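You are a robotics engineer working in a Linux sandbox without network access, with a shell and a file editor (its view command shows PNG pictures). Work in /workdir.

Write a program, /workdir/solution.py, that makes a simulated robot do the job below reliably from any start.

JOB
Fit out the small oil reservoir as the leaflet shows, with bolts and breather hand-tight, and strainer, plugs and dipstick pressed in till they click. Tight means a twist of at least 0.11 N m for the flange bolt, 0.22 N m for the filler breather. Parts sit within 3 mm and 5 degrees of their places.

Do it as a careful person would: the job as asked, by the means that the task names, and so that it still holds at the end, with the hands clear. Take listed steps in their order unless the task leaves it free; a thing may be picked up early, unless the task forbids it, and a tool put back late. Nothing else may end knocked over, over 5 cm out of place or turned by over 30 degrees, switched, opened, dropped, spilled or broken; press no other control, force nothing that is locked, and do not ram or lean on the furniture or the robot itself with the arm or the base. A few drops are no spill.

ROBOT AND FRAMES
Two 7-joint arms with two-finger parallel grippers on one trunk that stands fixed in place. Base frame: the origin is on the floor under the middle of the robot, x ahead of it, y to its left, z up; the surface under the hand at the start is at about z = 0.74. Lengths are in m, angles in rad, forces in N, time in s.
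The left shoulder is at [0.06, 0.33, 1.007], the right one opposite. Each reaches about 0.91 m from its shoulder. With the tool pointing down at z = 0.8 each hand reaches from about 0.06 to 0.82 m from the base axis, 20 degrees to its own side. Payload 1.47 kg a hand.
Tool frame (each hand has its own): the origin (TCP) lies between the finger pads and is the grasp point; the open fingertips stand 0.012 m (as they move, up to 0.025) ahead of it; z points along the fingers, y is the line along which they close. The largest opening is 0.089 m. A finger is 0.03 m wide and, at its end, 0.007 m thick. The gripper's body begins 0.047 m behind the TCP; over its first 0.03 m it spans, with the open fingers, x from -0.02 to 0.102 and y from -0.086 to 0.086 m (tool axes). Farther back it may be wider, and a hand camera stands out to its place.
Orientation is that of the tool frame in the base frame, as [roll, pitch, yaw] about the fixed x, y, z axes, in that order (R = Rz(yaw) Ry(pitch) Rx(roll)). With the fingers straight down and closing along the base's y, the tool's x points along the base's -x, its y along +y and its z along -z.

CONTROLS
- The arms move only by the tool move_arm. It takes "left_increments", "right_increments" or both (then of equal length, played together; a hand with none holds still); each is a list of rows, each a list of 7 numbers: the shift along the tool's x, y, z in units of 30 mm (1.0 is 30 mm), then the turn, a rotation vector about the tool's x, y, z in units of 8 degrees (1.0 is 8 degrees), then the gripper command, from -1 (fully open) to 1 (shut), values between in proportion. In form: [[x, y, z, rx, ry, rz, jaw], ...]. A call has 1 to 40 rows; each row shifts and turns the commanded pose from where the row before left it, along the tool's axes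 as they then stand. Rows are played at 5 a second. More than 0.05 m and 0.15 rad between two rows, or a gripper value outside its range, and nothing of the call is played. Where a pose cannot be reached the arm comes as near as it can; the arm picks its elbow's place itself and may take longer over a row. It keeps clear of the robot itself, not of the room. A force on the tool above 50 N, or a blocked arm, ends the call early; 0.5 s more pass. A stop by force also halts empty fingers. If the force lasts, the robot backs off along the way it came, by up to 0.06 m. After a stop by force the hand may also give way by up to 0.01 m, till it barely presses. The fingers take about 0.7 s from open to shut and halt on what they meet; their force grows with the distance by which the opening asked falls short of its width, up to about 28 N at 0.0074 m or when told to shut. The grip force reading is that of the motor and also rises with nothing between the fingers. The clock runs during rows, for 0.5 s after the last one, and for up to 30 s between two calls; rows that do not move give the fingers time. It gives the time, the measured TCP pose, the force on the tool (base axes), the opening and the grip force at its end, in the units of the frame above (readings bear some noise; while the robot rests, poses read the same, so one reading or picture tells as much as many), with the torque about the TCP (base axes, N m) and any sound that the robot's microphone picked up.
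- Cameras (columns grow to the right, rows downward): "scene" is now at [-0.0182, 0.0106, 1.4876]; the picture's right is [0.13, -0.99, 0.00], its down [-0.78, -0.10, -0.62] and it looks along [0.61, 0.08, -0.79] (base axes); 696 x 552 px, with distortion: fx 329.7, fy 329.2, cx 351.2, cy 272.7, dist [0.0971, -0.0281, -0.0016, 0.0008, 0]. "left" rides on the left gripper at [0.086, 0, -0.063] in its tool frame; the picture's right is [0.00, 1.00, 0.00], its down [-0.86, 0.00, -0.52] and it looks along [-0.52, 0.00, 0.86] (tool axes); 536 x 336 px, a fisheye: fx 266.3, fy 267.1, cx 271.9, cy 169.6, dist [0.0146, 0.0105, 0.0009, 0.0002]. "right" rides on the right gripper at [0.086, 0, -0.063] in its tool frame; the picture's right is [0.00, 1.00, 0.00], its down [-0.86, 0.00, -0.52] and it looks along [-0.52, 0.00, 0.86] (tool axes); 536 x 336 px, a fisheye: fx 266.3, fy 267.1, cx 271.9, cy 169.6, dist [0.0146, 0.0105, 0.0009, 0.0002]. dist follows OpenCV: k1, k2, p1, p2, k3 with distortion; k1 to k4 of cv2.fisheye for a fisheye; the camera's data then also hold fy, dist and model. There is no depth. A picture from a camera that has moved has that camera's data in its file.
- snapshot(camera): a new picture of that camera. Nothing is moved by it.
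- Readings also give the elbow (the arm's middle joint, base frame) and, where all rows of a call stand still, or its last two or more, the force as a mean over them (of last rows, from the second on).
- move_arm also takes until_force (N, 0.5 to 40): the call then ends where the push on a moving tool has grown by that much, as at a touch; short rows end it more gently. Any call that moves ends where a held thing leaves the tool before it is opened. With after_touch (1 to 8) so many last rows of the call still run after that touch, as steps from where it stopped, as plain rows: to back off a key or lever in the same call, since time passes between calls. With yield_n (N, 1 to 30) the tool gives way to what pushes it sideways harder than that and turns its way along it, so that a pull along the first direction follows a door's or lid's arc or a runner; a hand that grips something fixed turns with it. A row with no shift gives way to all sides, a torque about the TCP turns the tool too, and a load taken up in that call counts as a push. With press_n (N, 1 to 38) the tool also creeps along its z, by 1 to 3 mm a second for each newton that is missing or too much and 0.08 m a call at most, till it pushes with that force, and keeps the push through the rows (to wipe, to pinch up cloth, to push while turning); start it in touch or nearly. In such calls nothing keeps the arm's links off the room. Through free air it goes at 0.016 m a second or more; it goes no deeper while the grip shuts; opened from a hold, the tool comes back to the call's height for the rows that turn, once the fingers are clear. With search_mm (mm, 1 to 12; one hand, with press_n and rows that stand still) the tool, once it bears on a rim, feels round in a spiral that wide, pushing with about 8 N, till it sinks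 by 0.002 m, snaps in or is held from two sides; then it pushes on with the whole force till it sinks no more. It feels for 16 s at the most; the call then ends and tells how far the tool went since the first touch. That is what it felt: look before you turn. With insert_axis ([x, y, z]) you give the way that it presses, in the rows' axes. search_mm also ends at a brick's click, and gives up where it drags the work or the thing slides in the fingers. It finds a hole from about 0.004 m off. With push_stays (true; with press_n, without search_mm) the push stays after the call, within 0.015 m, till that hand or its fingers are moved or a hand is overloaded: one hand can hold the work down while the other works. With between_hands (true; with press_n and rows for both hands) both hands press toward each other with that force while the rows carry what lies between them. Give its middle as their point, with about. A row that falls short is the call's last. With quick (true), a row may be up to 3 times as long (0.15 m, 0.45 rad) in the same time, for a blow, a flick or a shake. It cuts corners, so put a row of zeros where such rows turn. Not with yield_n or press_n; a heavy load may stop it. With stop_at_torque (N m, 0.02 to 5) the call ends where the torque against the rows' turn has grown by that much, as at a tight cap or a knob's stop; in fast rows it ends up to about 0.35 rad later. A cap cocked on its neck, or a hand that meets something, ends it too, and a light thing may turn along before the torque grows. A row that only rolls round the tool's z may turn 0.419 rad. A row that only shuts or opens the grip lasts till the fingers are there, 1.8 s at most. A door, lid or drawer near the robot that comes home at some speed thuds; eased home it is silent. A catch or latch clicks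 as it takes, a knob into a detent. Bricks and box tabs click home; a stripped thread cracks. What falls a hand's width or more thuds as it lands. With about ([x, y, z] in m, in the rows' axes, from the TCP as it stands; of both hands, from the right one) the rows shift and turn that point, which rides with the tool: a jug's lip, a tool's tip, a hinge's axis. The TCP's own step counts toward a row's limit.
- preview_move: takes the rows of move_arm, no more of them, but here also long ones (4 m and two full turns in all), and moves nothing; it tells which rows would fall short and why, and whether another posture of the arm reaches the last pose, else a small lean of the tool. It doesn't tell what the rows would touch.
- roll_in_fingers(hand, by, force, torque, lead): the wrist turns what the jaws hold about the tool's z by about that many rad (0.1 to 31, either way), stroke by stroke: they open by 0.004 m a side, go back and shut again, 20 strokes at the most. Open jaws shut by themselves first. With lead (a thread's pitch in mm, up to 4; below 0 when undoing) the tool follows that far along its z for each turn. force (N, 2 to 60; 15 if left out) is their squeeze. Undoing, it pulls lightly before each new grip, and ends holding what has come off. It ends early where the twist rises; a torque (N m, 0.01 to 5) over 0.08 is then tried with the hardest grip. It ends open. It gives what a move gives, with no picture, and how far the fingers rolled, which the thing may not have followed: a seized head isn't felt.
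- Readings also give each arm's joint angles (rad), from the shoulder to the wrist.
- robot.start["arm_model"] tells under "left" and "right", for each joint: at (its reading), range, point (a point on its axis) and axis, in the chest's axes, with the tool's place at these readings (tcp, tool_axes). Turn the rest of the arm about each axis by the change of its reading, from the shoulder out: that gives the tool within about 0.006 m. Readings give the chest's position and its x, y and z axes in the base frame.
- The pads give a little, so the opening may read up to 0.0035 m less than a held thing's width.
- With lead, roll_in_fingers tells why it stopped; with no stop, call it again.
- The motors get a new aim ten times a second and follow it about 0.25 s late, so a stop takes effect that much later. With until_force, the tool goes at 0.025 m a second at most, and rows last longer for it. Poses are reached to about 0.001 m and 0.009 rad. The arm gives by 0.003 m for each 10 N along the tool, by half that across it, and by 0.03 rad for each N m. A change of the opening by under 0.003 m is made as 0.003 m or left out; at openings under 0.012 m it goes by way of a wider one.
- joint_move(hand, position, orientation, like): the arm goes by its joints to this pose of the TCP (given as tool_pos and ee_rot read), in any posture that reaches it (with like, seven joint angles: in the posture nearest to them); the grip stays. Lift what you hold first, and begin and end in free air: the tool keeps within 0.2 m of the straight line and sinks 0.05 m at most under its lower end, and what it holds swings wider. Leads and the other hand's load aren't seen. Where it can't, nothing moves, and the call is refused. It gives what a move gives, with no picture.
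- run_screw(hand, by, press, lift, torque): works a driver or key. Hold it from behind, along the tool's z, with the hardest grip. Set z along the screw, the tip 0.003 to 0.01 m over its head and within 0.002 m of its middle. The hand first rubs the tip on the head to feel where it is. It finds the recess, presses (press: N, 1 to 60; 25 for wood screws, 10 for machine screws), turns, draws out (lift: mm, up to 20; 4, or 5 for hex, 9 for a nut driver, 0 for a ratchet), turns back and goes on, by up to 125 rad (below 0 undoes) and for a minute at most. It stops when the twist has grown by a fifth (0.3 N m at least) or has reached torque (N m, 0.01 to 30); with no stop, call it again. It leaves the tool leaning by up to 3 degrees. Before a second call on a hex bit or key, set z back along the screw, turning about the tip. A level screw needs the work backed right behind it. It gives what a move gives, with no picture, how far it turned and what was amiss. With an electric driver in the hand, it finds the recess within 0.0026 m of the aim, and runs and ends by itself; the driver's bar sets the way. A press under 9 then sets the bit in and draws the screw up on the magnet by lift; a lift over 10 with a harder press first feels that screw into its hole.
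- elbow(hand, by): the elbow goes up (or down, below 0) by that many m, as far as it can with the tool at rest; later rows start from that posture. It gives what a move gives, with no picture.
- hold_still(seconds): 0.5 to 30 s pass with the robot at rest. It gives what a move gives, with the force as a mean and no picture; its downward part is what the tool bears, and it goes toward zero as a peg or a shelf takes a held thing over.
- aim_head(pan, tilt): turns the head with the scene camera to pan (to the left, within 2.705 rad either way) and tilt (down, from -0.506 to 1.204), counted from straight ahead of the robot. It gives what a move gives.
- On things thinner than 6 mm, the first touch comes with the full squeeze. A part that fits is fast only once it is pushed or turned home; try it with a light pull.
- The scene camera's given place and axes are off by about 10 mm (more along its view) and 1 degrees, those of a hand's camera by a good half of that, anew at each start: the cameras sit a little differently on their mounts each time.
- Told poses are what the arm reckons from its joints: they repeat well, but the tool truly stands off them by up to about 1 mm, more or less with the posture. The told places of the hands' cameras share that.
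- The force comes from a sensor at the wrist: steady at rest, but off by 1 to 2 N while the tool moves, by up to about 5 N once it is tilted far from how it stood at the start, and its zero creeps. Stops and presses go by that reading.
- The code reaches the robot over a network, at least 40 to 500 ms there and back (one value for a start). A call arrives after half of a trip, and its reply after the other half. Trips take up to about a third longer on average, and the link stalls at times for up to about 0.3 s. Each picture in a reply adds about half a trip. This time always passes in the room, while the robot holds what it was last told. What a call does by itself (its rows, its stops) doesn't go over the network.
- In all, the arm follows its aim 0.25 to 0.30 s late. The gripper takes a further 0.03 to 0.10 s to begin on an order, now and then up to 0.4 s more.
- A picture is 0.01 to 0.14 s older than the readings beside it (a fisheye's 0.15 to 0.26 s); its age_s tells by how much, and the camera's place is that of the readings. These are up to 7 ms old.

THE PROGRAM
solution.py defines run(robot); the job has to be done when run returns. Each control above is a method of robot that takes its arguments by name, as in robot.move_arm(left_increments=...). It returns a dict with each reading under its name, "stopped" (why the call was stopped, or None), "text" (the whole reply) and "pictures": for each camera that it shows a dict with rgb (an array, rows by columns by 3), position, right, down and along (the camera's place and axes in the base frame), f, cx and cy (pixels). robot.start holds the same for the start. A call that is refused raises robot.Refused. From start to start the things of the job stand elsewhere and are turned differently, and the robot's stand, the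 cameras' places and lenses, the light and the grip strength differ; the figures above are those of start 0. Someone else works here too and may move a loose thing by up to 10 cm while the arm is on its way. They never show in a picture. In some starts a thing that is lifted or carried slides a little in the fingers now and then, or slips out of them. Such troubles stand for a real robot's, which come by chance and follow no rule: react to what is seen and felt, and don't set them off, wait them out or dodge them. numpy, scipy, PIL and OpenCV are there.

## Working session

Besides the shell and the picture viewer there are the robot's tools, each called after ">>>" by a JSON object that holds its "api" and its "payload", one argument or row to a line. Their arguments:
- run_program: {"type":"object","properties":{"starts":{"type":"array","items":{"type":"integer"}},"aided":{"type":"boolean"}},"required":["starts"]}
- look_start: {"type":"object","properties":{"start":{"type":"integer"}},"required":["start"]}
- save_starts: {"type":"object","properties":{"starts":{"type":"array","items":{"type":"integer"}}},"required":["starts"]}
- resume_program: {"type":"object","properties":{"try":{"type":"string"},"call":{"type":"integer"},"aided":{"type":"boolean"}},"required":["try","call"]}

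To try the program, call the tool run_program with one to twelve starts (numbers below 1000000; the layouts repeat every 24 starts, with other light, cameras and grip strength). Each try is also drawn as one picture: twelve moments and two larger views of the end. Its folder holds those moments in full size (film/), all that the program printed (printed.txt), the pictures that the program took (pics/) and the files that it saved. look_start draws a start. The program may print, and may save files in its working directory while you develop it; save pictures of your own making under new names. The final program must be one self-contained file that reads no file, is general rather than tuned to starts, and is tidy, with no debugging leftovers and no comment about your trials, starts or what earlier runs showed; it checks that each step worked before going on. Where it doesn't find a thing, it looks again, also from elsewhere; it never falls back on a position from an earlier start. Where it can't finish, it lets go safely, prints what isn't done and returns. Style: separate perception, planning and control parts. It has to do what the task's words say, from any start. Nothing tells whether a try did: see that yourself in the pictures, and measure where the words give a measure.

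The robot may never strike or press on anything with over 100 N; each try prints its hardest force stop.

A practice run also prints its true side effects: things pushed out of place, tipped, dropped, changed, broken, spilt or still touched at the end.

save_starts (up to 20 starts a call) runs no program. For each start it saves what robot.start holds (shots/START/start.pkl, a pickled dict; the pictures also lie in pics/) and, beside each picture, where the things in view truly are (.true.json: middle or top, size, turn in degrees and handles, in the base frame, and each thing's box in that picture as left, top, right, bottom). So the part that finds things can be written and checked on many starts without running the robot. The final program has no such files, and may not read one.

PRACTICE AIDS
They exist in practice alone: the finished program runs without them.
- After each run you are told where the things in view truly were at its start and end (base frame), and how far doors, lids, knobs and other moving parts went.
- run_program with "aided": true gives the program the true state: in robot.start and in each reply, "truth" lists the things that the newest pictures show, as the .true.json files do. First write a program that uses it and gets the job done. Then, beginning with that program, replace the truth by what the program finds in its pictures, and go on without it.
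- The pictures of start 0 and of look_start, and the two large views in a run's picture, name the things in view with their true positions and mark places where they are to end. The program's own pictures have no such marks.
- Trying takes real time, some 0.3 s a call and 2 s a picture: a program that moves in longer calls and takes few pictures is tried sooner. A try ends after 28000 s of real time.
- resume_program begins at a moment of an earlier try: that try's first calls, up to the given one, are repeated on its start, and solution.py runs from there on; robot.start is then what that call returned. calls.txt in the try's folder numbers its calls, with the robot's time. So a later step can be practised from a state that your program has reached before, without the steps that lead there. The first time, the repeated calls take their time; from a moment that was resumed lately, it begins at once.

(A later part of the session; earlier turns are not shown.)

```bash
cd /workdir && cat src/d_finding.py
```

```text
def bench_tint(views, tank):
    """The colour of the bench round the reservoir, as this camera shows it."""
    points = tank.out(grid(span(-0.22, 0.22, 0.01), span(-0.45, 0.45, 0.01), [-BENCH_BELOW_FLANGE]))
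    tints = []
    for view in views:
        pixels, shown = view.shows(points, [(TANK, tank)])
        tints.append(view.sample(view.tints, pixels[None])[0, shown])
    return np.median(np.vstack(tints), 0)


def resting(kind, tilts, step):
    """The frames in which the thing can rest with these tilts, its anchor over the origin."""
    def angles(period):
        return span(0, period, step)[:-1] if period else [0]

    frames = []
    for tilt in tilts:
        for azimuth, spin in grid(angles(2 * np.pi if np.sin(tilt) > 0.01 else 0), angles(kind.period)):
            axes = about_z(azimuth) @ turn([0, tilt, 0]) @ about_z(spin)
            height = -(kind.shape.corners @ axes[2]).min() + (0 if tilt else kind.lift)
            frames.append(Frame(np.r_[-(axes @ kind.anchor)[:2], height], axes))
    return frames


class BenchMap:
    """Views laid together on level planes, to find things on the bench by their colours."""
    CELL, COARSE = 2 * MM, 4

    def __init__(self, views, low, high, outline=None):
        self.views, self.low = views, np.array(low[:2])
        self.size = self.COARSE * np.ceil((np.array(high[:2]) - self.low) / self.CELL / self.COARSE).astype(int)
        self.coarse = [low[k] + self.CELL * (np.arange(0, self.size[k], self.COARSE) + (self.COARSE - 1) / 2) for k in (0, 1)]
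        self.beyond = [np.zeros(view.size[::-1], np.uint8) for view in views]
        if outline is not None:
            rim = sample_lines(outline, np.roll(outline, -1, 0), 0.01)[0]
            for view, mask in zip(views, self.beyond):
                mask += 1 - cv2.fillPoly(mask.copy(), [np.round(view.project(rim).clip(-4000, 4000)).astype(np.int32)], 1)

    def place(self, cells):
        return self.low + self.CELL * np.asarray(cells)

    def fuse(self, images, z, screens):
        """The weighted mean of one image for each view on this plane, and where it is known."""
        points = grid(*self.coarse, [z]).reshape(*(self.size // self.COARSE), 3)
        total = weight = 0
        for view, image, beyond in zip(self.views, images, self.beyond):
            covered = np.max([beyond, *(view.silhouette(*screen) for screen in [*view.fingers, *screens])], 0)
            pixels, rays = view.project(points), view.camera.at - points
            trust = view.in_picture(pixels) * (0.3 * rays[..., 2].clip(0) / (rays ** 2).sum(2)) ** 3
            u, v, trust = cv2.split(cv2.resize(np.dstack([pixels, trust]).astype(np.float32), self.size[::-1]))
            trust = trust * (cv2.remap(cv2.dilate(covered, np.ones((4, 4))), u, v, cv2.INTER_NEAREST, borderValue=1) == 0)
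            total, weight = total + trust * cv2.remap(image, u, v, cv2.INTER_LINEAR), weight + trust
        return total / (weight + 1e-9), (weight > 0.06).astype(np.float32)

    def outline(self, z, screens):
        """The corners of the bench's top."""
        plain = [np.float32(np.abs((view.tints - view.bench_tint - [0.04, 0.015]) / [0.14, 0.06]).max(2) < 1)
                 for view in self.views]
        share, known = self.fuse(plain, z, screens)
        top = cv2.morphologyEx(np.uint8(share * known > 0.6), cv2.MORPH_OPEN, np.ones((9, 9)))
        labels = ndimage.label(top)[0]
        areas = np.bincount(labels.ravel())
        cells = np.argwhere(top & (areas[labels] > 0.25 * areas[1:].max()))
        return np.c_[self.place(cv2.boxPoints(cv2.minAreaRect(cells))), np.full(4, z)]

    def stencil(self, kind, frame):
        """The thing's painted part from above, and a band round it."""
        reach = int(np.linalg.norm(frame.out(kind.paint)[:, :2], axis=1).max() / self.CELL) + 8
        inside = np.zeros((2 * reach + 1,) * 2, np.float32)
        for solid in kind.shape.solids[kind.painted]:
            cells = np.round(frame.out(solid.corners)[:, 1::-1] / self.CELL + reach).astype(np.int32)
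            cv2.fillConvexPoly(inside, cv2.convexHull(cells), 1)
        apart = ndimage.distance_transform_edt(inside == 0)
        return inside, np.float32((apart > 1.5) & (apart < 6))

    def spot(self, kind, z, screens, count):
        """The likeliest frames of the thing on a top at this height."""
        images = [view.likeness(kind.tint) for view in self.views]
        frames, scores, planes = resting(kind, kind.tilts, min(60 * DEG, 9 * MM / kind.radius)), [], {}
        for frame in frames:
            height = round((frame.out(kind.anchor)[2] + frame.out(kind.paint)[:, 2].max()) / 2 / 0.004) * 0.004
            if height not in planes:
                like, known = self.fuse(images, z + height, screens)
                planes[height] = like * known, known
            inside, band = self.stencil(kind, frame)
            means = [cv2.filter2D(planes[height][0], -1, part, borderType=cv2.BORDER_CONSTANT)
                     / np.maximum(cv2.filter2D(planes[height][1], -1, part, borderType=cv2.BORDER_CONSTANT), least * part.sum())
                     for part, least in ((inside, 0.75), (band, 0.3))]
            scores.append(means[0] - means[1])
        best, which = np.max(scores, 0), np.argmax(scores, 0)
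        found = []
        while len(found) < count and best.max() > 0.2:
            cell = np.unravel_index(best.argmax(), best.shape)
            found.append(frames[which[cell]].moved(np.r_[self.place(cell), z]))
            cv2.circle(best, (int(cell[1]), int(cell[0])), int(1.5 * min(kind.radius, 0.06) / self.CELL), 0, -1)
        return found


@dataclass
class Sighting:
    """A thing's place, with how well its colour and its edges bear that out (0 to 1)."""
    frame: Frame
    colour: float
    edges: float

    @property
    def score(self):
        return (self.colour + 2 * self.edges) / 3


def sighting(kind, views, frame, screens):
    colours = []
    for view in views:
        pixels, shown = view.shows(frame.out(kind.swatches), screens)
        colours += [*view.sample(view.likeness(kind.tint), pixels[None])[0, shown]]
    return Sighting(frame, sum(colours) / max(len(colours), 10), share_seen(views, kind.shape, frame, screens))


def best_views(kind, views, frame, screens, count):
    """The views that show the thing largest."""
    sizes = np.array([view.shows(frame.out(kind.swatches), screens)[1].mean() / np.linalg.norm(view.camera.at - frame.at)
                      for view in views])
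    return [views[i] for i in np.argsort(-sizes)[:count] if sizes[i] > 0.3 * sizes.max()]


def refine(kind, views, frame, screens):
    """Fit a resting thing closely. One that stands on an end is kept plumb."""
    lean = 0.06 if np.sin(frame.tilt) > 0.01 else 0
    return fit(views, kind.shape, frame, np.diag([2 * MM, 2 * MM, 1 * MM, lean, lean, 0.06]), screens)


def merit(views, shape, frame, screens):
    return search(views, shape, [frame], np.zeros((1, 3)), screens)[0]


def best_fit(kind, views, frames, reach, lifts, screens):
    """The best fit of the thing from these starting frames, shifted sideways by up to `reach` and up by `lifts`."""
    pixel = min(np.linalg.norm(view.camera.at - frames[0].at) / view.lens["f"] for view in views)
    shifts = grid(*[span(-reach, reach, max(1.6 * pixel, reach / 10))] * 2, lifts)
    tries = sorted((search(views, kind.shape, [frame], shifts, screens) for frame in frames), key=lambda found: -found[0])
    rivals = {round(frame.tilt / (25 * DEG)): frame for _, frame in tries[::-1]}
    fits = [refine(kind, views, frame, screens) for frame in {*rivals.values(), *(frame for _, frame in tries[:3])}]
    return max(fits, key=lambda frame: merit(views, kind.shape, frame, screens))


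def recognise(kind, views, rough, z, screens, lifts=(0,), tilts=None):
    """Find out how a thing rests on a top at height z, or `lifts` over it, near its rough place."""
    if len(kind.tilts) > 1:
        spot = np.r_[rough.out(kind.anchor)[:2], z]
        frames = [frame.moved(spot) for frame in resting(kind, tilts or kind.tilts, 20 * DEG)]
        return sighting(kind, views, best_fit(kind, views, frames, 8 * MM, lifts, screens), screens)
    for reach in (max(kind.radius / 5, 8 * MM), 8 * MM):
        yaws = np.add.outer(span(-reach, reach, 2 * MM) / kind.radius, np.arange(0, kind.period - 0.1, np.pi / 2))
        middle = np.r_[rough.out(kind.anchor)[:2], z + kind.lift + kind.half_height + kind.anchor[2]]
        frames = [Frame(middle, about_z(rough.yaw + yaw)) @ Frame(-kind.anchor) for yaw in yaws.ravel()]
        rough = best_fit(kind, views, frames or [rough], reach, lifts, screens)
    return sighting(kind, views, rough, screens)


def fit_in_hand(kind, view, held, screens):
    """Where the thing is in the tool's axes, starting from where it should be; None if it does not show there."""
    tool, frame = view.tool, view.tool @ held
    frame = search([view], kind.shape, [frame], np.outer(span(-6 * MM, 6 * MM, 0.5 * MM), tool.axes[:, 0]), screens)[1]
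    x, y, z = tool.axes.T
    still = np.zeros(3)
    freedoms = np.array([[*x * 2 * MM, *still], [*y * 0.5 * MM, *still], [*frame.axis * 0.2 * MM, *still],
                         [*still, *y * 0.02], [*still, *frame.axis * 0.06]])
    frame = fit([view], kind.shape, frame, freedoms, screens)
    return tool.inverse() @ frame, sighting(kind, [view], frame, screens)


@dataclass(eq=False)
class Thing:
    kind: Kind
    frame: Frame = None     # where it was last known to be
    known: bool = False     # whether it is still taken to be there
    seat: Seat = None       # on which it has been put
    done: bool = False      # whether it has been made fast there and checked
    setbacks: int = 0       # how often a trip with it has failed
    doubts: int = 0         # how often a passing look has missed it


class Scene:
    """What is known of the bench and of the things on it."""
    SEEN, SURE, GONE = 0.40, 0.45, 0.33     # scores of a sighting

    def __init__(self, tank):
        self.tank, self.outline, self.mistakes = tank, None, []
        self.things = [Thing(kind) for kind in (LEAFLET, GASKET, COVER, HOLDER, STAND, DIPSTICK, STRAINER, BREATHER,
                                                SCREEN, BLUE_PLUG, RED_PLUG, BOLT, BOLT, BOLT, BOLT)]
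        self.rest = []

    @property
    def z(self):
        return self.tank.at[2] - BENCH_BELOW_FLANGE

    def all(self, kind):
        return [thing for thing in self.things if thing.kind is kind]

    def solids(self, *leaving_out):
        """The shape and frame of everything whose place is known."""
        return [(TANK, self.tank), *self.rest,
                *((thing.kind.shape, thing.frame) for thing in self.things if thing.known and thing not in leaving_out)]

    def find(self, views, things):
        """Look for these things in these views."""
        if self.outline is None:
            whole = BenchMap(views, self.tank.at - [0.4, 0.7, 0], self.tank.at + [0.4, 0.7, 0])
            self.outline = whole.outline(self.z, self.solids())
        chart = BenchMap(views, self.outline.min(0) - 0.02, self.outline.max(0) + 0.02, self.outline)
        for kind in dict.fromkeys(thing.kind for thing in things):
            wanted, screens = [thing for thing in things if thing.kind is kind], self.solids()
            spots = chart.spot(kind, self.z, screens, len(wanted) + 2)
            if kind is DIPSTICK:
                spots += [stand.frame for stand in self.all(STAND) if stand.known]
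            showing = [best_views(kind, views, spot, screens, 3) for spot in spots]
            seen = [recognise(kind, some, spot, self.z, screens) for spot, some in zip(spots, showing) if some]
            for found in sorted(seen, key=lambda found: -self.credit(kind, found)):
                taken = any(other.known and np.linalg.norm(other.frame.at - found.frame.at) < 1.5 * kind.radius
                            for other in self.all(kind))
                if wanted and not taken and self.credit(kind, found) > self.SEEN:
                    self.record(wanted.pop(), found.frame)

    def credit(self, kind, found):
        """A sighting's score, less something for each time that a close look there found nothing."""
        return found.score - 0.1 * sum(kind is other and np.linalg.norm(at - found.frame.at) < 0.01
                                       for other, at in self.mistakes)

    def record(self, thing, frame):
        thing.frame, thing.known = frame, True
        if thing.kind is GASKET and not self.rest:
            self.rest = [(REST.shape, Frame(np.r_[frame.at[:2], self.z + REST.half_height], frame.axes))]

    def measure(self, thing, views):
        """Find the thing exactly in close views of it. Tells whether it is there."""
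        kind, screens = thing.kind, self.solids(thing)
        below = thing.frame.out(kind.shape.corners)[:, 2].min()
        top = below if below > self.z + 0.04 else self.z
        lifts = span(-kind.lift, 0 if kind.lift else 24 * MM, 3 * MM)
        found = recognise(kind, views, thing.frame, top, screens, lifts)
        if kind.low_grips and (found.score < 0.52 or found.frame.tilt > 10 * DEG):
            propped = recognise(kind, views, thing.frame, top, screens, lifts[:3], span(20, 160, 20) * DEG)
            found = max(found, propped, key=lambda one: one.score - 0.02 * (one is propped))
        thing.frame, thing.known = found.frame, found.score > self.SURE
        if not thing.known:
            self.mistakes.append((kind, thing.frame.at))
        return thing.known

    def sight_seat(self, view, tank, seat, hiding):
        """The reservoir's frame, corrected by what this view shows round the seat."""
        cover = self.all(COVER)[0]
        if seat.on_cover:
            shape, local, screens = COVER.shape, Frame(cover.seat.home), self.solids(cover)
        else:
            shape, local, screens = TANK, Frame(np.zeros(3)), self.solids()[1:]
        frame = fit([view], shape, tank @ local, np.diag([1.5 * MM, 1.5 * MM, 0, 0, 0, 0.008]), screens + hiding)
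        return frame @ local.inverse()

    def misfit(self, thing, views):
        """How far from home, and how tilted, these views show a part on its seat; infinite if it is not there."""
        kind, screens = thing.kind, self.solids(thing)
        frame = search(views, kind.shape, [thing.frame], np.outer(span(-1 * MM, 12 * MM, 1 * MM), UP), screens)[1]
        frame = fit(views, kind.shape, frame, np.diag([0.5 * MM, 0.5 * MM, 2 * MM, 0.03, 0.03, 0.03]), screens)
        if share_seen(views, kind.shape, frame, screens) < CHANCE_EDGE:
            return np.inf, np.inf
        return np.linalg.norm(frame.at - thing.frame.at), frame.tilt

    def notice_changes(self, views, target):
        """Forget the places of the target's neighbours that are no longer there. Tells whether there were any."""
        gone = []
        for thing in self.things:
            if not thing.known or thing.seat or thing is target or thing.kind is LEAFLET or thing.doubts > 1:
                continue
            screens, points = self.solids(thing), thing.frame.out(thing.kind.swatches)
            showing = [view for view in views if view.shows(points, screens)[1].mean() > 0.6
                       and np.linalg.norm(view.camera.at - thing.frame.at) < 0.3]
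            if showing:
                frame = refine(thing.kind, showing, thing.frame, screens)
                if sighting(thing.kind, showing, frame, screens).score < self.GONE:
                    gone.append(thing)
        for thing in gone:
            thing.known, thing.doubts = False, thing.doubts + 1
        return bool(gone)
```

```bash
cd /workdir && cat src/e_planning.py src/g_control.py
```

```text
# ======================================================================================
# Planning
# ======================================================================================

APPROACH = 0.09     # how far the hands are drawn back before and after a handover
DETOUR = 2.0        # the cost of standing a part on the bench and taking it again

# Where things may stand that have not been found yet, in the reservoir's axes.
UNSEEN_PARTS = Shape([block(-400, 600, -800, 800, -136, -5)], step=1)
UNSEEN_LEAFLET = Shape([block(190, 600, -800, 800, -136, 135)], step=1)


class Arm:
    """One arm's kinematics, with the elbow kept up."""
    FREE = [0, 1, 3, 4, 5, 6]
    MAX_SWING = 165 * DEG       # of the heading, from straight away from the shoulder

    def __init__(self, name, start):
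        model = start["arm_model"][name]
        chest = Frame(np.array(start["chest position"]), np.array(start["chest axes"]).T)
        self.name, self.zero, self.limits = name, np.array(model["at"]), np.array(model["range"])
        self.points, self.axes = chest.out(np.array(model["point"])), unit(np.array(model["axis"]) @ chest.axes.T)
        self.tool = chest @ Frame(np.array(model["tcp"]), Rotation.from_matrix(np.array(model["tool_axes"]).T).as_matrix())
        self.shoulder, self.sense = self.points[0], np.sign(self.axes[0, 2])
        self.side = np.sign(self.shoulder[1])

    def outward(self, points):
        return bearing(points[..., :3] - self.shoulder)

    def swing(self, poses):
        return wrap(poses[..., 3] - self.outward(poses))

    def distance(self, point):
        return np.linalg.norm((point[..., :3] - self.shoulder)[..., :2], axis=-1)

    def forward(self, angles):
        """The TCP, the tool's axes, and each joint's point and axis, for rows of joint angles."""
        turns = turn(((angles - self.zero)[..., None] * self.axes).reshape(-1, 3)).reshape(-1, 7, 3, 3)
        axes, shift = np.tile(np.eye(3), (len(angles), 1, 1)), np.zeros((len(angles), 3))
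        joint_points, joint_axes = [], []
        for i in range(7):
            joint_points.append(axes @ self.points[i] + shift)
            joint_axes.append(axes @ self.axes[i])
            axes = axes @ turns[:, i]
            shift = joint_points[-1] - axes @ self.points[i]
        return axes @ self.tool.at + shift, axes @ self.tool.axes, np.stack(joint_points, 1), np.stack(joint_axes, 1)

    def solve(self, poses):
        """Joint angles for these poses, and the strain of each (infinite where out of reach)."""
        wanted = tool_axes(poses)
        angles = np.tile([0, 0.3, 0, 1.8, 0, 1.1, 0], (len(poses), 1))
        angles[:, 0], angles[:, 6] = self.sense * self.outward(poses), -self.sense * self.swing(poses)
        low, high = self.limits.T + [[0.08], [-0.08]]
        low[3], low[5] = 0.62, 0.2      # short of the stretched arm and the stretched wrist
        todo = np.arange(len(poses))
        for _ in range(18):
            at, axes, joint_points, joint_axes = self.forward(angles[todo])
            error = np.c_[poses[todo, :3] - at, 0.15 * np.cross(axes, wanted[todo], axis=1).sum(2)]
            off = np.linalg.norm(error, axis=1) > 0.5 * MM
            slopes = np.concatenate([np.cross(joint_axes, at[:, None] - joint_points), 0.3 * joint_axes], 2)
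            slopes, todo = slopes[off][:, self.FREE], todo[off]
            if not len(todo):
                break
            step = np.linalg.solve(slopes @ slopes.transpose(0, 2, 1) + 1e-4 * np.eye(6), slopes @ error[off, :, None])[..., 0]
            angles[todo[:, None], self.FREE] += step * 0.5 / np.maximum(np.abs(step).max(1, keepdims=True), 0.5)
            angles = np.clip(angles, low, high)
        strain = (2 * np.maximum(1.0 - angles[:, 3], 0) + np.maximum(angles[:, 3] - 2.7, 0)
                  + 2 * np.maximum(0.45 - angles[:, 5], 0) + np.maximum(np.abs(angles[:, 6]) - 2.3, 0))
        strain[todo] = np.inf
        strain[np.abs(self.swing(poses)) > self.MAX_SWING] = np.inf
        return angles, strain

    def forearm(self, angles):
        """Points on the underside of the wrist and forearm."""
        joints = self.forward(angles)[2]
        middles = joints[:, 5, None] + np.linspace(0, 1, 6)[:, None] * (joints[:, 3] - joints[:, 5])[:, None]
        ball = np.vstack([ring(60, -15, count=8), ring(35, -50, count=6), [[0, 0, -0.06]]])
        return (middles[:, :, None] + ball).reshape(len(angles), -1, 3)


class Terrain:
    """How high things stand over each spot, padded by each of MARGINS (sideways, upward, over the bench)."""
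    CELL, CORNER, CELLS = 2.5 * MM, np.array([-0.05, -0.95]), (520, 760)
    TIGHT, SNUG, EASY, WIDE = range(4)
    MARGINS = np.array([(0, 0.8, 0), (5, 2, 1.5), (10, 4, 3), (17.5, 20, 25)]) * MM

    def __init__(self, bench, obstacles):
        self.bench = bench
        tops = np.zeros(self.CELLS, np.float32)
        pieces = [frame.out(solid.corners) for shape, frame in obstacles for solid in shape.solids]
        for corners in sorted(pieces, key=lambda corners: corners[:, 2].max()):
            cells = np.round((corners[:, :2] - self.CORNER) / self.CELL).astype(np.int32)
            cv2.fillConvexPoly(tops, cv2.convexHull(cells[:, ::-1].copy()), float(corners[:, 2].max()))
        self.layers = []
        for sideways, upward, over_bench in self.MARGINS:
            disc = cv2.getStructuringElement(cv2.MORPH_ELLIPSE, (2 * round(sideways / self.CELL) + 1,) * 2)
            self.layers.append(np.maximum(cv2.dilate(tops, disc) + upward, bench + over_bench))

    def height(self, points, layer):
        i, j = (np.clip((points[..., k] - self.CORNER[k]) / self.CELL + 0.5, 0, self.CELLS[k] - 1).astype(np.int32)
                for k in (0, 1))
        return self.layers[layer][i, j]

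    def room(self, points, layer):
        """The least height of each set of points over the terrain; below 0 they run into it."""
        return (points[..., 2] - self.height(points, layer)).min(-1)

    def rise_needed(self, poses, cloud):
        """How far each pose has to be raised for this cloud (tool axes) to travel freely."""
        return np.maximum(-self.room(clouds_at(poses, cloud), self.WIDE), 0)


def clouds_at(poses, cloud):
    return (cloud.astype(np.float32) @ tool_axes(poses).astype(np.float32).transpose(0, 2, 1)
            + poses[:, None, :3].astype(np.float32))


def plan_route(arm, terrain, start, goal, cloud):
    """The poses of a way from over `start` to over `goal` that clears the terrain.

    The start's heading is counted on from the bearing of the arm, so that it tells the way round.
    """
    def with_swing(pose, swing):
        return np.r_[pose[:3], swing, pose[4]]

    def drawn_in(pose, distance):
        nearer = pose.copy()
        nearer[:2] = (arm.shoulder + level(arm.outward(pose)) * min(distance, arm.distance(pose)))[:2]
        return nearer

    first, last = with_swing(start, start[3] - arm.outward(start)), with_swing(goal, arm.swing(goal))
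    middle = (first + last) / 2
    level_middle = middle * [1, 1, 1, 1, 0]
    best = None
    for stops in ([], [drawn_in(middle, 0.55)], [drawn_in(level_middle, 0.5)],
                  [drawn_in(first, arm.distance(first) - 0.12), drawn_in(last, arm.distance(last) - 0.12)]):
        corners = [first, *stops, last]
        poses = np.vstack([np.linspace(a, b, 2 + int(np.linalg.norm((b - a) * [1, 1, 1, 0.13, 0.3]) / 0.012))[:-1]
                           for a, b in zip(corners, corners[1:])] + [last])
        poses[:, 3] += arm.outward(poses)
        poses[:, 2] = upper_hull(ndimage.maximum_filter1d(poses[:, 2] + terrain.rise_needed(poses, cloud), 3))
        misses = np.isinf(arm.solve(poses[::2])[1]).sum()
        if best is None or misses < best[0]:
            best = misses, poses
        if not misses:
            break
    return best[1]


def upper_hull(values):
    """The lowest arch that lies over all these values."""
    knots = [0]
    while knots[-1] < len(values) - 1:
        rest = np.arange(knots[-1] + 1, len(values))
        knots.append(rest[np.argmax((values[rest] - values[knots[-1]]) / (rest - knots[-1]))])
    return np.interp(np.arange(len(values)), knots, values[knots])


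def plan_view(arm, terrain, now, target, distance, slant, earlier=(), sightlines=None):
    """A pose from which the hand's camera shows the target, from another side than `earlier` eyes."""
    swing, lean, scale, aside = grid(span(-160, 160, 20) * DEG, span(-15, 45, 15) * DEG,
                                     [1, 1.3, 1.7], np.array([0, -14, 14]) * DEG).T
    dip = CAMERA_DIP + aside
    local = CAMERA_AT + distance * scale[:, None] * np.c_[-np.sin(dip), 0 * dip, np.cos(dip)]
    poses = poses_holding(local, target, arm.outward(target) + swing, lean)
    eyes = poses[:, :3] + tool_axes(poses) @ CAMERA_AT
    towards = unit(eyes - target)
    cost = (1.5 * np.abs(np.arccos(towards[:, 2]) - slant) + 1.5 * (scale - 1) + np.abs(aside) + 0.4 * np.abs(lean)
            + 0.1 * np.abs(arm.swing(poses) - arm.swing(now)) + 0.5 * np.linalg.norm(poses[:, :3] - now[:3], axis=1))
    for eye in earlier:
        cost += 3 * np.maximum(45 * DEG - np.arccos(np.clip(towards @ unit(eye - target), -1, 1)), 0)
    rays = target + span(0.02, 0.2, 0.01)[:, None] * towards[:, None]
    cost += 4 * ((sightlines or terrain).room(rays, Terrain.SNUG) < 0)
    angles, strain = arm.solve(poses)
    for i in np.argsort(cost + strain):
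        if np.isinf(strain[i]):
            break
        if (not terrain.rise_needed(poses[[i]], hand_cloud(89))[0]
                and terrain.room(arm.forearm(angles[[i]]), Terrain.WIDE)[0] > 0):
            return poses[i]
    return None


# ======================================================================================
# Control
# ======================================================================================

class Slipped(Trouble):
    """What the hand held has left it."""


def clicked(reply):
    return any(word in str(reply.get("heard")) for word in ("snap", "click"))


class Hand:
    """One arm with its gripper, wrist sensor and camera."""

    def __init__(self, link, name):
        self.link, self.name, self.arm = link, name, Arm(name, link.reading)
        self.jaw = -1.0
        self.mount = np.zeros(6)        # the camera's mounting error
        self.bench_tint = (0, 0)        # the bench's colour to this camera
        self.tank = None                # where this hand finds the reservoir
        self.load = None                # points of what it holds, in tool axes
        self.home = np.r_[self.arm.shoulder[:2] + [0.2, 0.22 * self.arm.side], 1.1, self.arm.side * 48 * DEG, 0]

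    def read(self, key):
        return np.array(self.link.reading[f"{self.name}_{key}"])

    @property
    def tool(self):
        return Frame(self.read("tool_pos"), Rotation.from_euler("xyz", self.read("ee_rot")).as_matrix())

    @property
    def gap(self):
        return float(self.read("finger_gap"))

    @property
    def pose(self):
        """The tool's pose, its heading counted the way round that the wrist has really turned."""
        pose = pose_of(self.tool)
        swing, wrist = self.arm.swing(pose), -self.arm.sense * self.read("joint angles")[6]
        if abs(swing) > 100 * DEG and abs(wrist) > 1:
            swing = wrist + wrap(swing - wrist)
        pose[3] = self.arm.outward(pose) + swing
        return pose

    @property
    def cloud(self):
        hand = hand_cloud(round(self.gap / MM))
        return hand if self.load is None else np.vstack([hand, self.load])

    def play(self, rows, **options):
        """Play rows of shifts (m) and turns (rad) in tool axes."""
        rows = [[*(row[:3] / 0.03).tolist(), *(row[3:] / (8 * DEG)).tolist(), self.jaw] for row in np.array(rows, float)]
        for first in range(0, len(rows), 40):
            reply = self.link.call("move_arm", **{f"{self.name}_increments": rows[first:first + 40]}, **options)
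            if reply["stopped"]:
                break
        if self.load is not None and self.gap < 1.5 * MM:
            self.load = None
            raise Slipped(f"the {self.name} hand lost what it held")
        return reply

    def follow(self, poses, step=0.045, swing=0.14, **options):
        """Go through these poses, starting and ending gently, by at most `step` and `swing` a row."""
        poses = np.vstack([self.pose, poses])
        poses[:, 3] = np.unwrap(poses[:, 3])
        change = np.diff(poses, axis=0)
        effort = np.r_[0, np.cumsum(1e-9 + np.maximum(np.linalg.norm(change[:, :3], axis=1) / step,
                                                      np.linalg.norm(change[:, 3:], axis=1) / swing))]
        pace = np.ones(int(np.ceil(effort[-1] + 0.5)))
        if len(pace) > 2:
            pace = np.r_[0.35, 0.75, pace[2:], 0.75, 0.35]
        marks = np.cumsum(pace) * effort[-1] / pace.sum()
        frames = [self.tool, *map(tool_frame, np.array([np.interp(marks, effort, column) for column in poses.T]).T)]
        steps = [a.inverse() @ b for a, b in zip(frames, frames[1:])]
        return self.play([*(np.r_[s.at, rotvec_of(s.axes)] for s in steps), np.zeros(6)], **options)

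    def miss(self, pose):
        """How far the fingers are from where this pose puts them."""
        probes = np.array([[0, 0, 0.02], [0.03, 0, 0.02]])
        return np.linalg.norm(self.tool.out(probes) - tool_frame(pose).out(probes), axis=1).max()

    def glide(self, poses, **options):
        """Follow the poses through free air, and make sure of arriving."""
        poses = np.atleast_2d(poses)
        if self.load is not None:
            options = {"step": 0.03, "swing": 0.12, **options}
        reply = self.follow(poses, **options)
        if reply["stopped"] or self.miss(poses[-1]) > 8 * MM:
            raise Trouble(f"the {self.name} arm did not get there: {reply['stopped'] or 'it fell short'}")

    def settle(self, pose):
        for _ in range(3):
            if self.miss(pose) < 0.8 * MM:
                break
            self.glide(pose)

    def travel(self, goal, terrain):
        """Rise, cross over the terrain and come down at the goal."""
        route = plan_route(self.arm, terrain, self.pose, goal, self.cloud)
        if route[0, 2] > self.pose[2] + 2 * MM:
            self.glide(route[0])
        self.glide(route)
        if route[-1, 2] > goal[2] + 1 * MM:
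            self.glide(goal)

    def open(self, gap):
        self.load = None
        self.jaw = float(np.clip(1 - 2 * gap / OPENING, -1, 1))
        return self.play([np.zeros(6)])

    def shut(self):
        self.jaw = 1.0
        return self.play([np.zeros(6)])

    def grip(self, grip):
        """Shut the jaws. Tells whether what they hold is as wide as this grip."""
        self.shut()
        return grip.width - 4 * MM < self.gap < grip.width * (1.16 if len(grip.spins) > 2 else 1) + 1.5 * MM

    def touch(self, pose, force=3):
        """Go slowly toward this pose until something bears. Tells whether it did."""
        return bool(self.follow([pose], step=3 * MM, until_force=force)["stopped"])

    def push_down(self, force, rows, **options):
        down = (self.tool.axes.T @ -UP).tolist()
        return self.play([np.zeros(6)] * rows, press_n=force, insert_axis=down, **options)

    def press_home(self):
        """Push down harder and harder, giving way sideways. Tells whether a click was heard."""
        return any(clicked(self.push_down(force, 8, yield_n=1)) for force in (15, 22, 28, 33, 38))

    def twist(self, point):
        """The torque on the tool about the plumb line through this point, at rest."""
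        self.link.call("hold_still", seconds=0.5)
        return (self.read("torque") + np.cross(self.tool.at - point, self.read("wrist_force")))[2]

    def unwind(self, pose):
        """Go by the joints to this pose in free air, with the elbow up and the wrist unwound."""
        orientation = Rotation.from_matrix(tool_axes(pose)).as_euler("xyz")
        self.link.call("joint_move", hand=self.name, position=pose[:3].tolist(), orientation=orientation.tolist(),
                       like=self.arm.solve(pose[None])[0][0].tolist())

    def look(self):
        picture = self.link.call("snapshot", camera=self.name)["pictures"][self.name]
        return View(picture, self.tool, self.gap, self.mount, self.bench_tint)


class Link:
    """The robot, with its latest readings."""

    def __init__(self, robot):
        self.robot, self.reading = robot, robot.start

    def call(self, control, **arguments):
        try:
            reply = getattr(self.robot, control)(**arguments)
        except self.robot.Refused as refusal:
            raise Trouble(f"{control} was refused: {refusal}") from refusal
        if "clock" in reply:
            self.reading = reply
        return reply
```

```bash
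cd /workdir && cat src/f_grasping.py
```

```text
def terrain_of(scene, *leaving_out, wary=False):
    """The known things as terrain. A wary one also allows for anything that has not been found."""
    obstacles = scene.solids(*leaving_out)
    if wary:
        obstacles.append((UNSEEN_PARTS, scene.tank))
    if not scene.all(LEAFLET)[0].known:
        obstacles.append((UNSEEN_LEAFLET, scene.tank))
    return Terrain(scene.z, obstacles)


@dataclass
class Grasp:
    """How a hand holds a part."""
    kind: Kind
    grip: Grip
    held: Frame         # the part in tool axes

    @property
    def lean(self):
        """The lean of the hand at which the part stands upright."""
        return np.arctan2(self.held.axis[0], -self.held.axis[2])

    @property
    def spin(self):
        """The upright part's turn from the hand's heading."""
        return bearing(tool_axes([0, 0, 0, 0, self.lean]) @ self.held.axes[:, 0])

    @property
    def load(self):
        corners = self.kind.shape.corners[::3] if self.kind.radius < 0.05 else skin(self.kind.shape.solids, 0.01)
        return self.held.out(corners)

    def cloud(self, slack):
        """The hand, both shut on the part and opened by `slack`."""
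        return np.vstack([hand_cloud(round((self.grip.width + slack) / MM)),
                          skin(fingers(round(self.grip.width / MM)).solids[:2], 7.5 * MM)])

    def poses(self, point, headings):
        """The tool poses that hold the part upright at this point."""
        return poses_holding(self.held.at, point, np.atleast_1d(headings), self.lean)


@lru_cache(maxsize=None)
def placements(kind, grip, degrees):
    """Rows of x, z (tool axes) and cost: where on the pads the grip's middle may lie, for this lean of the part."""
    tip, axis = fingertip(grip.width), np.array([np.sin(degrees * DEG), -np.cos(degrees * DEG)])
    spots = grid(span(-0.018, 0.018, 3 * MM), tip - span(-0.003, 0.021, 1.5 * MM))

    def inside_pad(along, across):
        points = spots[:, None] + along[:, None] * axis + across[:, None] * [-axis[1], axis[0]]
        return np.minimum(15 * MM - np.abs(points[..., 0]), tip - points[..., 1])

    along = span(-grip.length / 2, grip.length / 2, 0.25 * MM)
    contact = (inside_pad(along, 0 * along) > 1 * MM).mean(1) * grip.length
    usable = contact > min(0.45 * grip.length, 7 * MM) + (0.008 if grip.length > 0.03 else 0)
    for solid in kind.shape.solids if not grip.middle[0] else ():
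        low, high = solid.bottom[0, 2] - grip.middle[2], solid.top[0, 2] - grip.middle[2]
        proud = np.linalg.norm(solid.corners[:, :2], axis=1).max() ** 2 - (grip.width / 2) ** 2
        if proud > 1e-6 and not low < 0 < high:
            along, across = grid(span(low, high, 2 * MM), span(-1, 1, 0.25) * np.sqrt(proud)).T
            usable &= inside_pad(along, across).max(1) < -1.5 * MM
    ends = (np.array([-1, 1]) * kind.half_height - grip.middle[2]) * axis[1]
    usable &= spots[:, 1] + ends.min() - kind.radius * abs(axis[0]) * bool(kind.low_grips) > -0.040
    costs = 1.5 * (1 - contact / grip.length) + 25 * np.abs(spots[:, 0]) + 5 * (tip - spots[:, 1])
    rows = np.c_[spots, costs][usable]
    return np.array([row for x in np.unique(rows[:, 0]) for same in [rows[rows[:, 0] == x]]
                     for row in same[:same[:, 2].argmin() + 1][-4:]]).reshape(-1, 3)


def rate(arm, terrain, poses, cloud, rise=0.05, well=0):
    """The cost of coming down by `rise` to each pose; infinite if it is out of reach or runs into something."""
    costs = np.full(len(poses), np.inf)
    points = clouds_at(raised(poses, well), cloud)
    fits = np.flatnonzero(terrain.room(points, Terrain.TIGHT) >= 0)
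    if len(fits):
        angles, strain = arm.solve(np.vstack([poses[fits], raised(poses[fits], rise)]))
        costs[fits] = (strain.reshape(2, -1).max(0) + 0.03 * np.abs(arm.swing(poses[fits]))
                       + 1.2 * (terrain.room(points[fits], Terrain.SNUG) < 0)
                       + 0.3 * (terrain.room(points[fits], Terrain.EASY) < 0))
        costs[fits[terrain.room(arm.forearm(angles[:len(fits)]), Terrain.EASY) < 0]] = np.inf
    return costs


def cheapest_first(costs, rest_of, batch=150):
    """Yield (cost, index) by rising cost; `rest_of` gives for some indices the part of it that is slow to work out."""
    order, waiting = np.argsort(costs), []
    for first in range(0, len(order), batch):
        some = order[first:first + batch]
        waiting = sorted([*waiting, *zip(costs[some] + rest_of(some), some)])
        bound = costs[order[first + batch]] if first + batch < len(order) else np.inf
        while waiting and waiting[0][0] < bound:
            yield waiting.pop(0)


@dataclass
class Move:
    """A pose of one arm at which it takes or leaves a part."""
    arm: Arm
    pose: np.ndarray
    grasp: Grasp
    cost: float
    slack: float = 10 * MM      # by how much the jaws stand wider than the part


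HEADINGS = np.arange(24) * 15 * DEG
LEANS = [0, 5, -5, 10, -10, 15, -15, 20, -20, 25, -25, 30, -30, 37, 45, 52, 60]     # degrees


def picks(arm, terrain, thing, grips, max_lean=np.pi):
    """Yield the ways of taking the thing where it rests, the cheapest first."""
    frame, options = thing.frame, []
    for index, grip in enumerate(grips):
        if np.sin(frame.tilt) > 0.1:
            attitudes = [(bearing(frame.axis), frame.tilt), (bearing(frame.axis) + np.pi, -frame.tilt)]
        else:
            attitudes = [(heading, frame.tilt) for heading in (frame.yaw - np.array(grip.spins) if grip.spins else HEADINGS)]
        for (heading, tilt), lean in ((attitude, lean) for attitude in attitudes for lean in LEANS):
            if abs(lean) * DEG <= max_lean:
                options += [(x, 0, z, heading, lean * DEG, cost + abs(lean) * DEG + 0.4 * (slack < 0.02), slack, index)
                            for x, z, cost in placements(thing.kind, grip, round(lean + tilt / DEG))
                            for slack in (0.02, 0.009)]
    if not options:
        return
    options = np.array(options)
    middles = frame.out(np.array([grip.middle for grip in grips]))
    poses = poses_holding(options[:, :3], middles[options[:, 7].astype(int)], options[:, 3], options[:, 4])
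    rise = 0.1 if thing.kind is DIPSTICK else 0.05

    def rest_of(some):
        costs = np.zeros(len(some))
        for slack in np.unique(options[some, 6]):
            same = options[some, 6] == slack
            costs[same] = rate(arm, terrain, poses[some[same]], Grasp(thing.kind, grips[0], frame).cloud(slack), rise)
        return costs

    for cost, i in cheapest_first(options[:, 5], rest_of):
        grasp = Grasp(thing.kind, grips[int(options[i, 7])], tool_frame(poses[i]).inverse() @ frame)
        yield Move(arm, poses[i], grasp, cost, options[i, 6])


def free_grasps(kind, max_lean):
    """Every way of holding a part by its fitting grip, with its cost, the cheapest first."""
    grip, grasps = kind.grips[0], []
    for lean in (lean for lean in LEANS if abs(lean) * DEG <= max_lean):
        axes = tool_axes([0, 0, 0, 0, lean * DEG]).T
        grasps += [(cost + abs(lean) * DEG, Grasp(kind, grip, Frame(np.array([x, 0, z]) - axes @ grip.middle, axes)))
                   for x, z, cost in placements(kind, grip, lean)]
    return sorted(grasps, key=lambda pair: pair[0])


def rate_seat(arm, terrain, tank, seat, grasp, headings):
    """The poses that hold the part home on its seat with these headings, and their costs."""
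    poses = grasp.poses(tank.out(seat.home), headings)
    return poses, rate(arm, terrain, poses, grasp.cloud(0.011), seat.clear + 0.012, seat.well)


def plan_put(arm, terrain, tank, seat, grasp):
    """The best way of putting the held part on its seat, if there is one."""
    if abs(grasp.lean) > seat.max_lean + 3 * DEG:
        return None
    headings = tank.yaw - grasp.spin + np.array([0, np.pi]) if seat.keyed else HEADINGS
    poses, costs = rate_seat(arm, terrain, tank, seat, grasp, headings)
    best = costs.argmin()
    return Move(arm, poses[best], grasp, costs[best] + abs(grasp.lean)) if np.isfinite(costs[best]) else None


def best_put(arm, terrain, tank, seat):
    """The best way of putting a part on its seat, with the grasp left free."""
    best = None
    for cost, grasp in free_grasps(seat.kind, seat.max_lean):
        if best and cost > best.cost - 0.3:
            break
        put = plan_put(arm, terrain, tank, replace(seat, keyed=False), grasp)
        if put and (best is None or cost + put.cost < best.cost):
            best = replace(put, cost=cost + put.cost)
    return best


def free_spots(scene, terrain, kind, arms):
    """Seats on the bare bench for standing a part up, handy for these arms, the best first."""
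    cells = np.argwhere(np.ones(Terrain.CELLS)[::8, ::8]) * 8
    points = np.c_[Terrain.CORNER + cells * Terrain.CELL, np.full(len(cells), scene.z + kind.half_height)]
    room = ndimage.distance_transform_edt(terrain.layers[Terrain.TIGHT] < scene.z + 3 * MM)[tuple(cells.T)] * Terrain.CELL
    inset = np.array([cv2.pointPolygonTest(np.float32(scene.outline[:, :2]), point[:2], True) for point in points])
    costs = sum(np.abs(arm.distance(points) - 0.45) for arm in arms) - 6 * np.minimum(room - kind.radius, 0.07)
    usable = np.flatnonzero((room > kind.radius + 0.025) & (inset > kind.radius + 0.05))
    return [Seat(kind, scene.tank.into(points[i]), 0, 0.01, 65 * DEG) for i in usable[np.argsort(costs[usable])][:24:3]]


@dataclass
class Handover:
    """The poses at which one hand passes a part to the other."""
    giving: np.ndarray
    taking: np.ndarray
    grasp: Grasp        # of the taking hand
    cost: float


def taking_pose(part, grasp, heading):
    """The tool pose with this heading that has this grasp on the part."""
    tilt = np.arctan2(part.axis @ level(heading), part.axis[2])
    return poses_holding(grasp.held.at, part.at, [heading], [wrap(grasp.lean - tilt)])[0]


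def backed(poses, distance):
    """The poses drawn back along the fingers."""
    return poses - np.concatenate([tool_axes(poses)[..., 2] * distance, np.zeros(np.shape(poses)[:-1] + (2,))], -1)


def plan_handover(giver, taker, terrain, given, taken):
    """Where the giver, holding the part with `given`, can offer it for the taker to get the grasp `taken`."""
    offer, best = grid(span(0.34, 0.5, 0.08), [-0.1, 0, 0.1], terrain.bench + np.array([0.1, 0.16, 0.22, 0.28]),
                       np.array([-110, -90, -70, 70, 90, 110]) * DEG, span(-90, 90, 15) * DEG), None
    for about in (0, np.pi):
        nominal = taking_pose(tool_frame(np.zeros(5)) @ given.held, taken, about)
        mine, theirs = clouds_at(np.zeros((1, 5)), given.cloud(0.02))[0], clouds_at(nominal[None], taken.cloud(0.02))[0]
        if min(KDTree(mine[a]).query(theirs[b])[0].min() - gap for a, b, gap in (
                (slice(None), slice(None), 2.5 * MM), (slice(None), taken.cloud(0.02)[:, 2] < -0.03, 0.015),
                (given.cloud(0.02)[:, 2] < -0.03, slice(None), 0.015))) < 0:
            continue
        giving = poses_holding(given.held.at, offer[:, :3], offer[:, 3], offer[:, 4])
        leans = wrap(nominal[4] + np.cos(about) * offer[:, 4])
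        taking = poses_holding(taken.held.at, offer[:, :3], offer[:, 3] + about, leans)
        apart = (backed(giving, 0.2) - backed(taking, 0.2))[:, 1] * giver.side
        over = offer[:, 2] - terrain.height(offer[:, :3], Terrain.WIDE)
        costs = (0.3 * (offer[:, 4] ** 2 + leans ** 2) + 3 * (offer[:, 2] - terrain.bench) + np.abs(offer[:, 1])
                 + 1.0 * (offer[:, 2] - over > terrain.bench + 0.08))
        usable = np.flatnonzero((apart > 0.2) & (np.abs(leans) < 100 * DEG))

        def rest_of(some):
            total = 0
            for arm, poses, grasp in ((giver, giving[usable[some]], given), (taker, taking[usable[some]], taken)):
                for at in (poses, backed(poses, APPROACH)):
                    blocked = terrain.rise_needed(at, np.vstack([grasp.cloud(0.02), grasp.load])) > 0
                    total = total + np.where(blocked, np.inf, rate(arm, terrain, at, np.zeros((1, 3)), 0.03) / 2)
            return total

        for cost, i in islice(cheapest_first(costs[usable], rest_of, 60), 1):
            if best is None or cost < best.cost:
                best = Handover(giving[usable[i]], taking[usable[i]], taken, cost)
    return best


@dataclass
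class Plan:
    """One trip of a part: to its seat, or to a spot on the bench from where it can get there."""
    pick: Move
    handover: Handover
    put: Move
    seat: Seat

    @property
    def cost(self):
        return self.pick.cost + self.put.cost + (self.handover.cost if self.handover else 0)


def plan_carry(arms, terrain, tank, thing, seat):
    """The cheapest way of taking an upright part to the seat in one hand."""
    best, puts = None, {}
    for arm in arms:
        for pick in picks(arm, terrain, thing, thing.kind.grips, seat.max_lean):
            if best and pick.cost > best.cost - 0.3:
                break
            grasp = pick.grasp
            key = (arm, *np.round([*grasp.held.at / MM, grasp.lean / DEG, seat.keyed * grasp.spin / DEG]))
            if key not in puts:
                puts[key] = plan_put(arm, terrain, tank, seat, grasp)
                if puts[key] and (best is None or pick.cost + puts[key].cost < best.cost):
                    best = Plan(pick, None, puts[key], seat)
    return best


def plan_turn_over(giver, terrain, thing, put, seat):
    """The cheapest way of handing a part that is not upright to the arm of `put`."""
    for pick in islice(picks(giver, terrain, thing, thing.kind.low_grips), 40):
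        handover = plan_handover(giver, put.arm, terrain, pick.grasp, put.grasp)
        if handover:
            return Plan(pick, handover, put, seat)
    return None


def pairings(arms, scene, seats):
    """Loose parts, each with one of these seats and the arm that is handiest for both; the best first."""
    things = [thing for thing in scene.things if thing.known and not thing.seat and thing.kind in [s.kind for s in seats]]

    def effort(arm, thing, seat):
        reaches = np.array([arm.distance(thing.frame.at), arm.distance(scene.tank.out(seat.home))])
        return (reaches / 0.7) ** 6 @ [1, thing.frame.tilt < 6 * DEG] + 1000 * (thing.kind is not seat.kind)

    efforts = np.array([effort(arm, thing, seat) for thing in things for seat in seats for arm in arms])
    efforts = efforts.reshape(len(things), len(seats), len(arms))
    pairs = [(things[i].setbacks, efforts[i, j].min(), i, j) for i, j in zip(*linear_sum_assignment(efforts.min(2)))]
    return [(things[i], seats[j], arms[efforts[i, j].argmin()]) for *_, i, j in sorted(pairs) if things[i].kind is seats[j].kind]


def plan_trip(arms, scene, thing, seat):
    """The next trip that brings the part nearer to its seat, if there is one."""
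    terrain = terrain_of(scene, thing)
    puts = sorted(filter(None, (best_put(arm, terrain, scene.tank, seat) for arm in arms)), key=lambda put: put.cost)
    if not puts:
        return None

    def trips_to(target, ends):
        if thing.frame.tilt < 6 * DEG:
            return [plan_carry([put.arm for put in ends], terrain, scene.tank, thing, target)]
        return [plan_turn_over(giver, terrain, thing, put, target) for put in ends for giver in arms if giver is not put.arm]

    best = min(filter(None, trips_to(seat, puts)), key=lambda plan: plan.cost, default=None)
    to_beat = best.pick.cost + best.put.cost - puts[0].cost - DETOUR if best else np.inf
    for arm in arms if to_beat > 0 else ():
        for spot in free_spots(scene, terrain, thing.kind, [arm, puts[0].arm]):
            put = best_put(arm, terrain, scene.tank, spot)
            plan = put and min(filter(None, trips_to(spot, [put])), key=lambda plan: plan.cost, default=None)
            if plan and plan.pick.cost + plan.put.cost < to_beat:
                best, to_beat = plan, plan.pick.cost + plan.put.cost
            if put:
                break
    return best


@dataclass
class Strokes:
    """How an arm screws a part in: with this grasp, from the highest heading down to the lowest, again and again."""
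    arm: Arm
    grasp: Grasp
    highest: float
    lowest: float
    cost: float


def plan_strokes(arm, terrain, tank, seat):
    """The grasp and the range of headings with which this arm best screws the part in, if it can."""
    headings, best = arm.outward(tank.out(seat.home)) + span(-150, 150, 15) * DEG, None
    for cost, grasp in free_grasps(seat.kind, seat.max_lean):
        if best and cost > best.cost - 0.3:
            break
        costs = rate_seat(arm, terrain, tank, replace(seat, clear=0.02), grasp, headings)[1]
        for first, last in ((a, b) for a in range(len(costs)) for b in range(a + 6, len(costs))):
            total = cost + abs(grasp.lean) + costs[first:last + 1].max() + 6 / (last - first)
            if np.isfinite(total) and (best is None or total < best.cost):
                best = Strokes(arm, grasp, headings[last], headings[first], total)
    return best


def plan_tap(arm, terrain, points):
    """The best way of bringing the shut fingertips down on one of these points, if there is one."""
    index, headings, leans = grid(np.arange(len(points)), HEADINGS, np.array([0, 12, 24]) * DEG).T
    local = np.c_[-15 * MM * (leans > 0), 0 * leans, np.full(len(leans), fingertip(0))]
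    poses = poses_holding(local, points[index.astype(int)], headings, leans)
    costs = rate(arm, terrain, poses, hand_cloud(0), well=8 * MM) + 3 * leans
    return Move(arm, poses[costs.argmin()], None, costs.min()) if np.isfinite(costs.min()) else None
```

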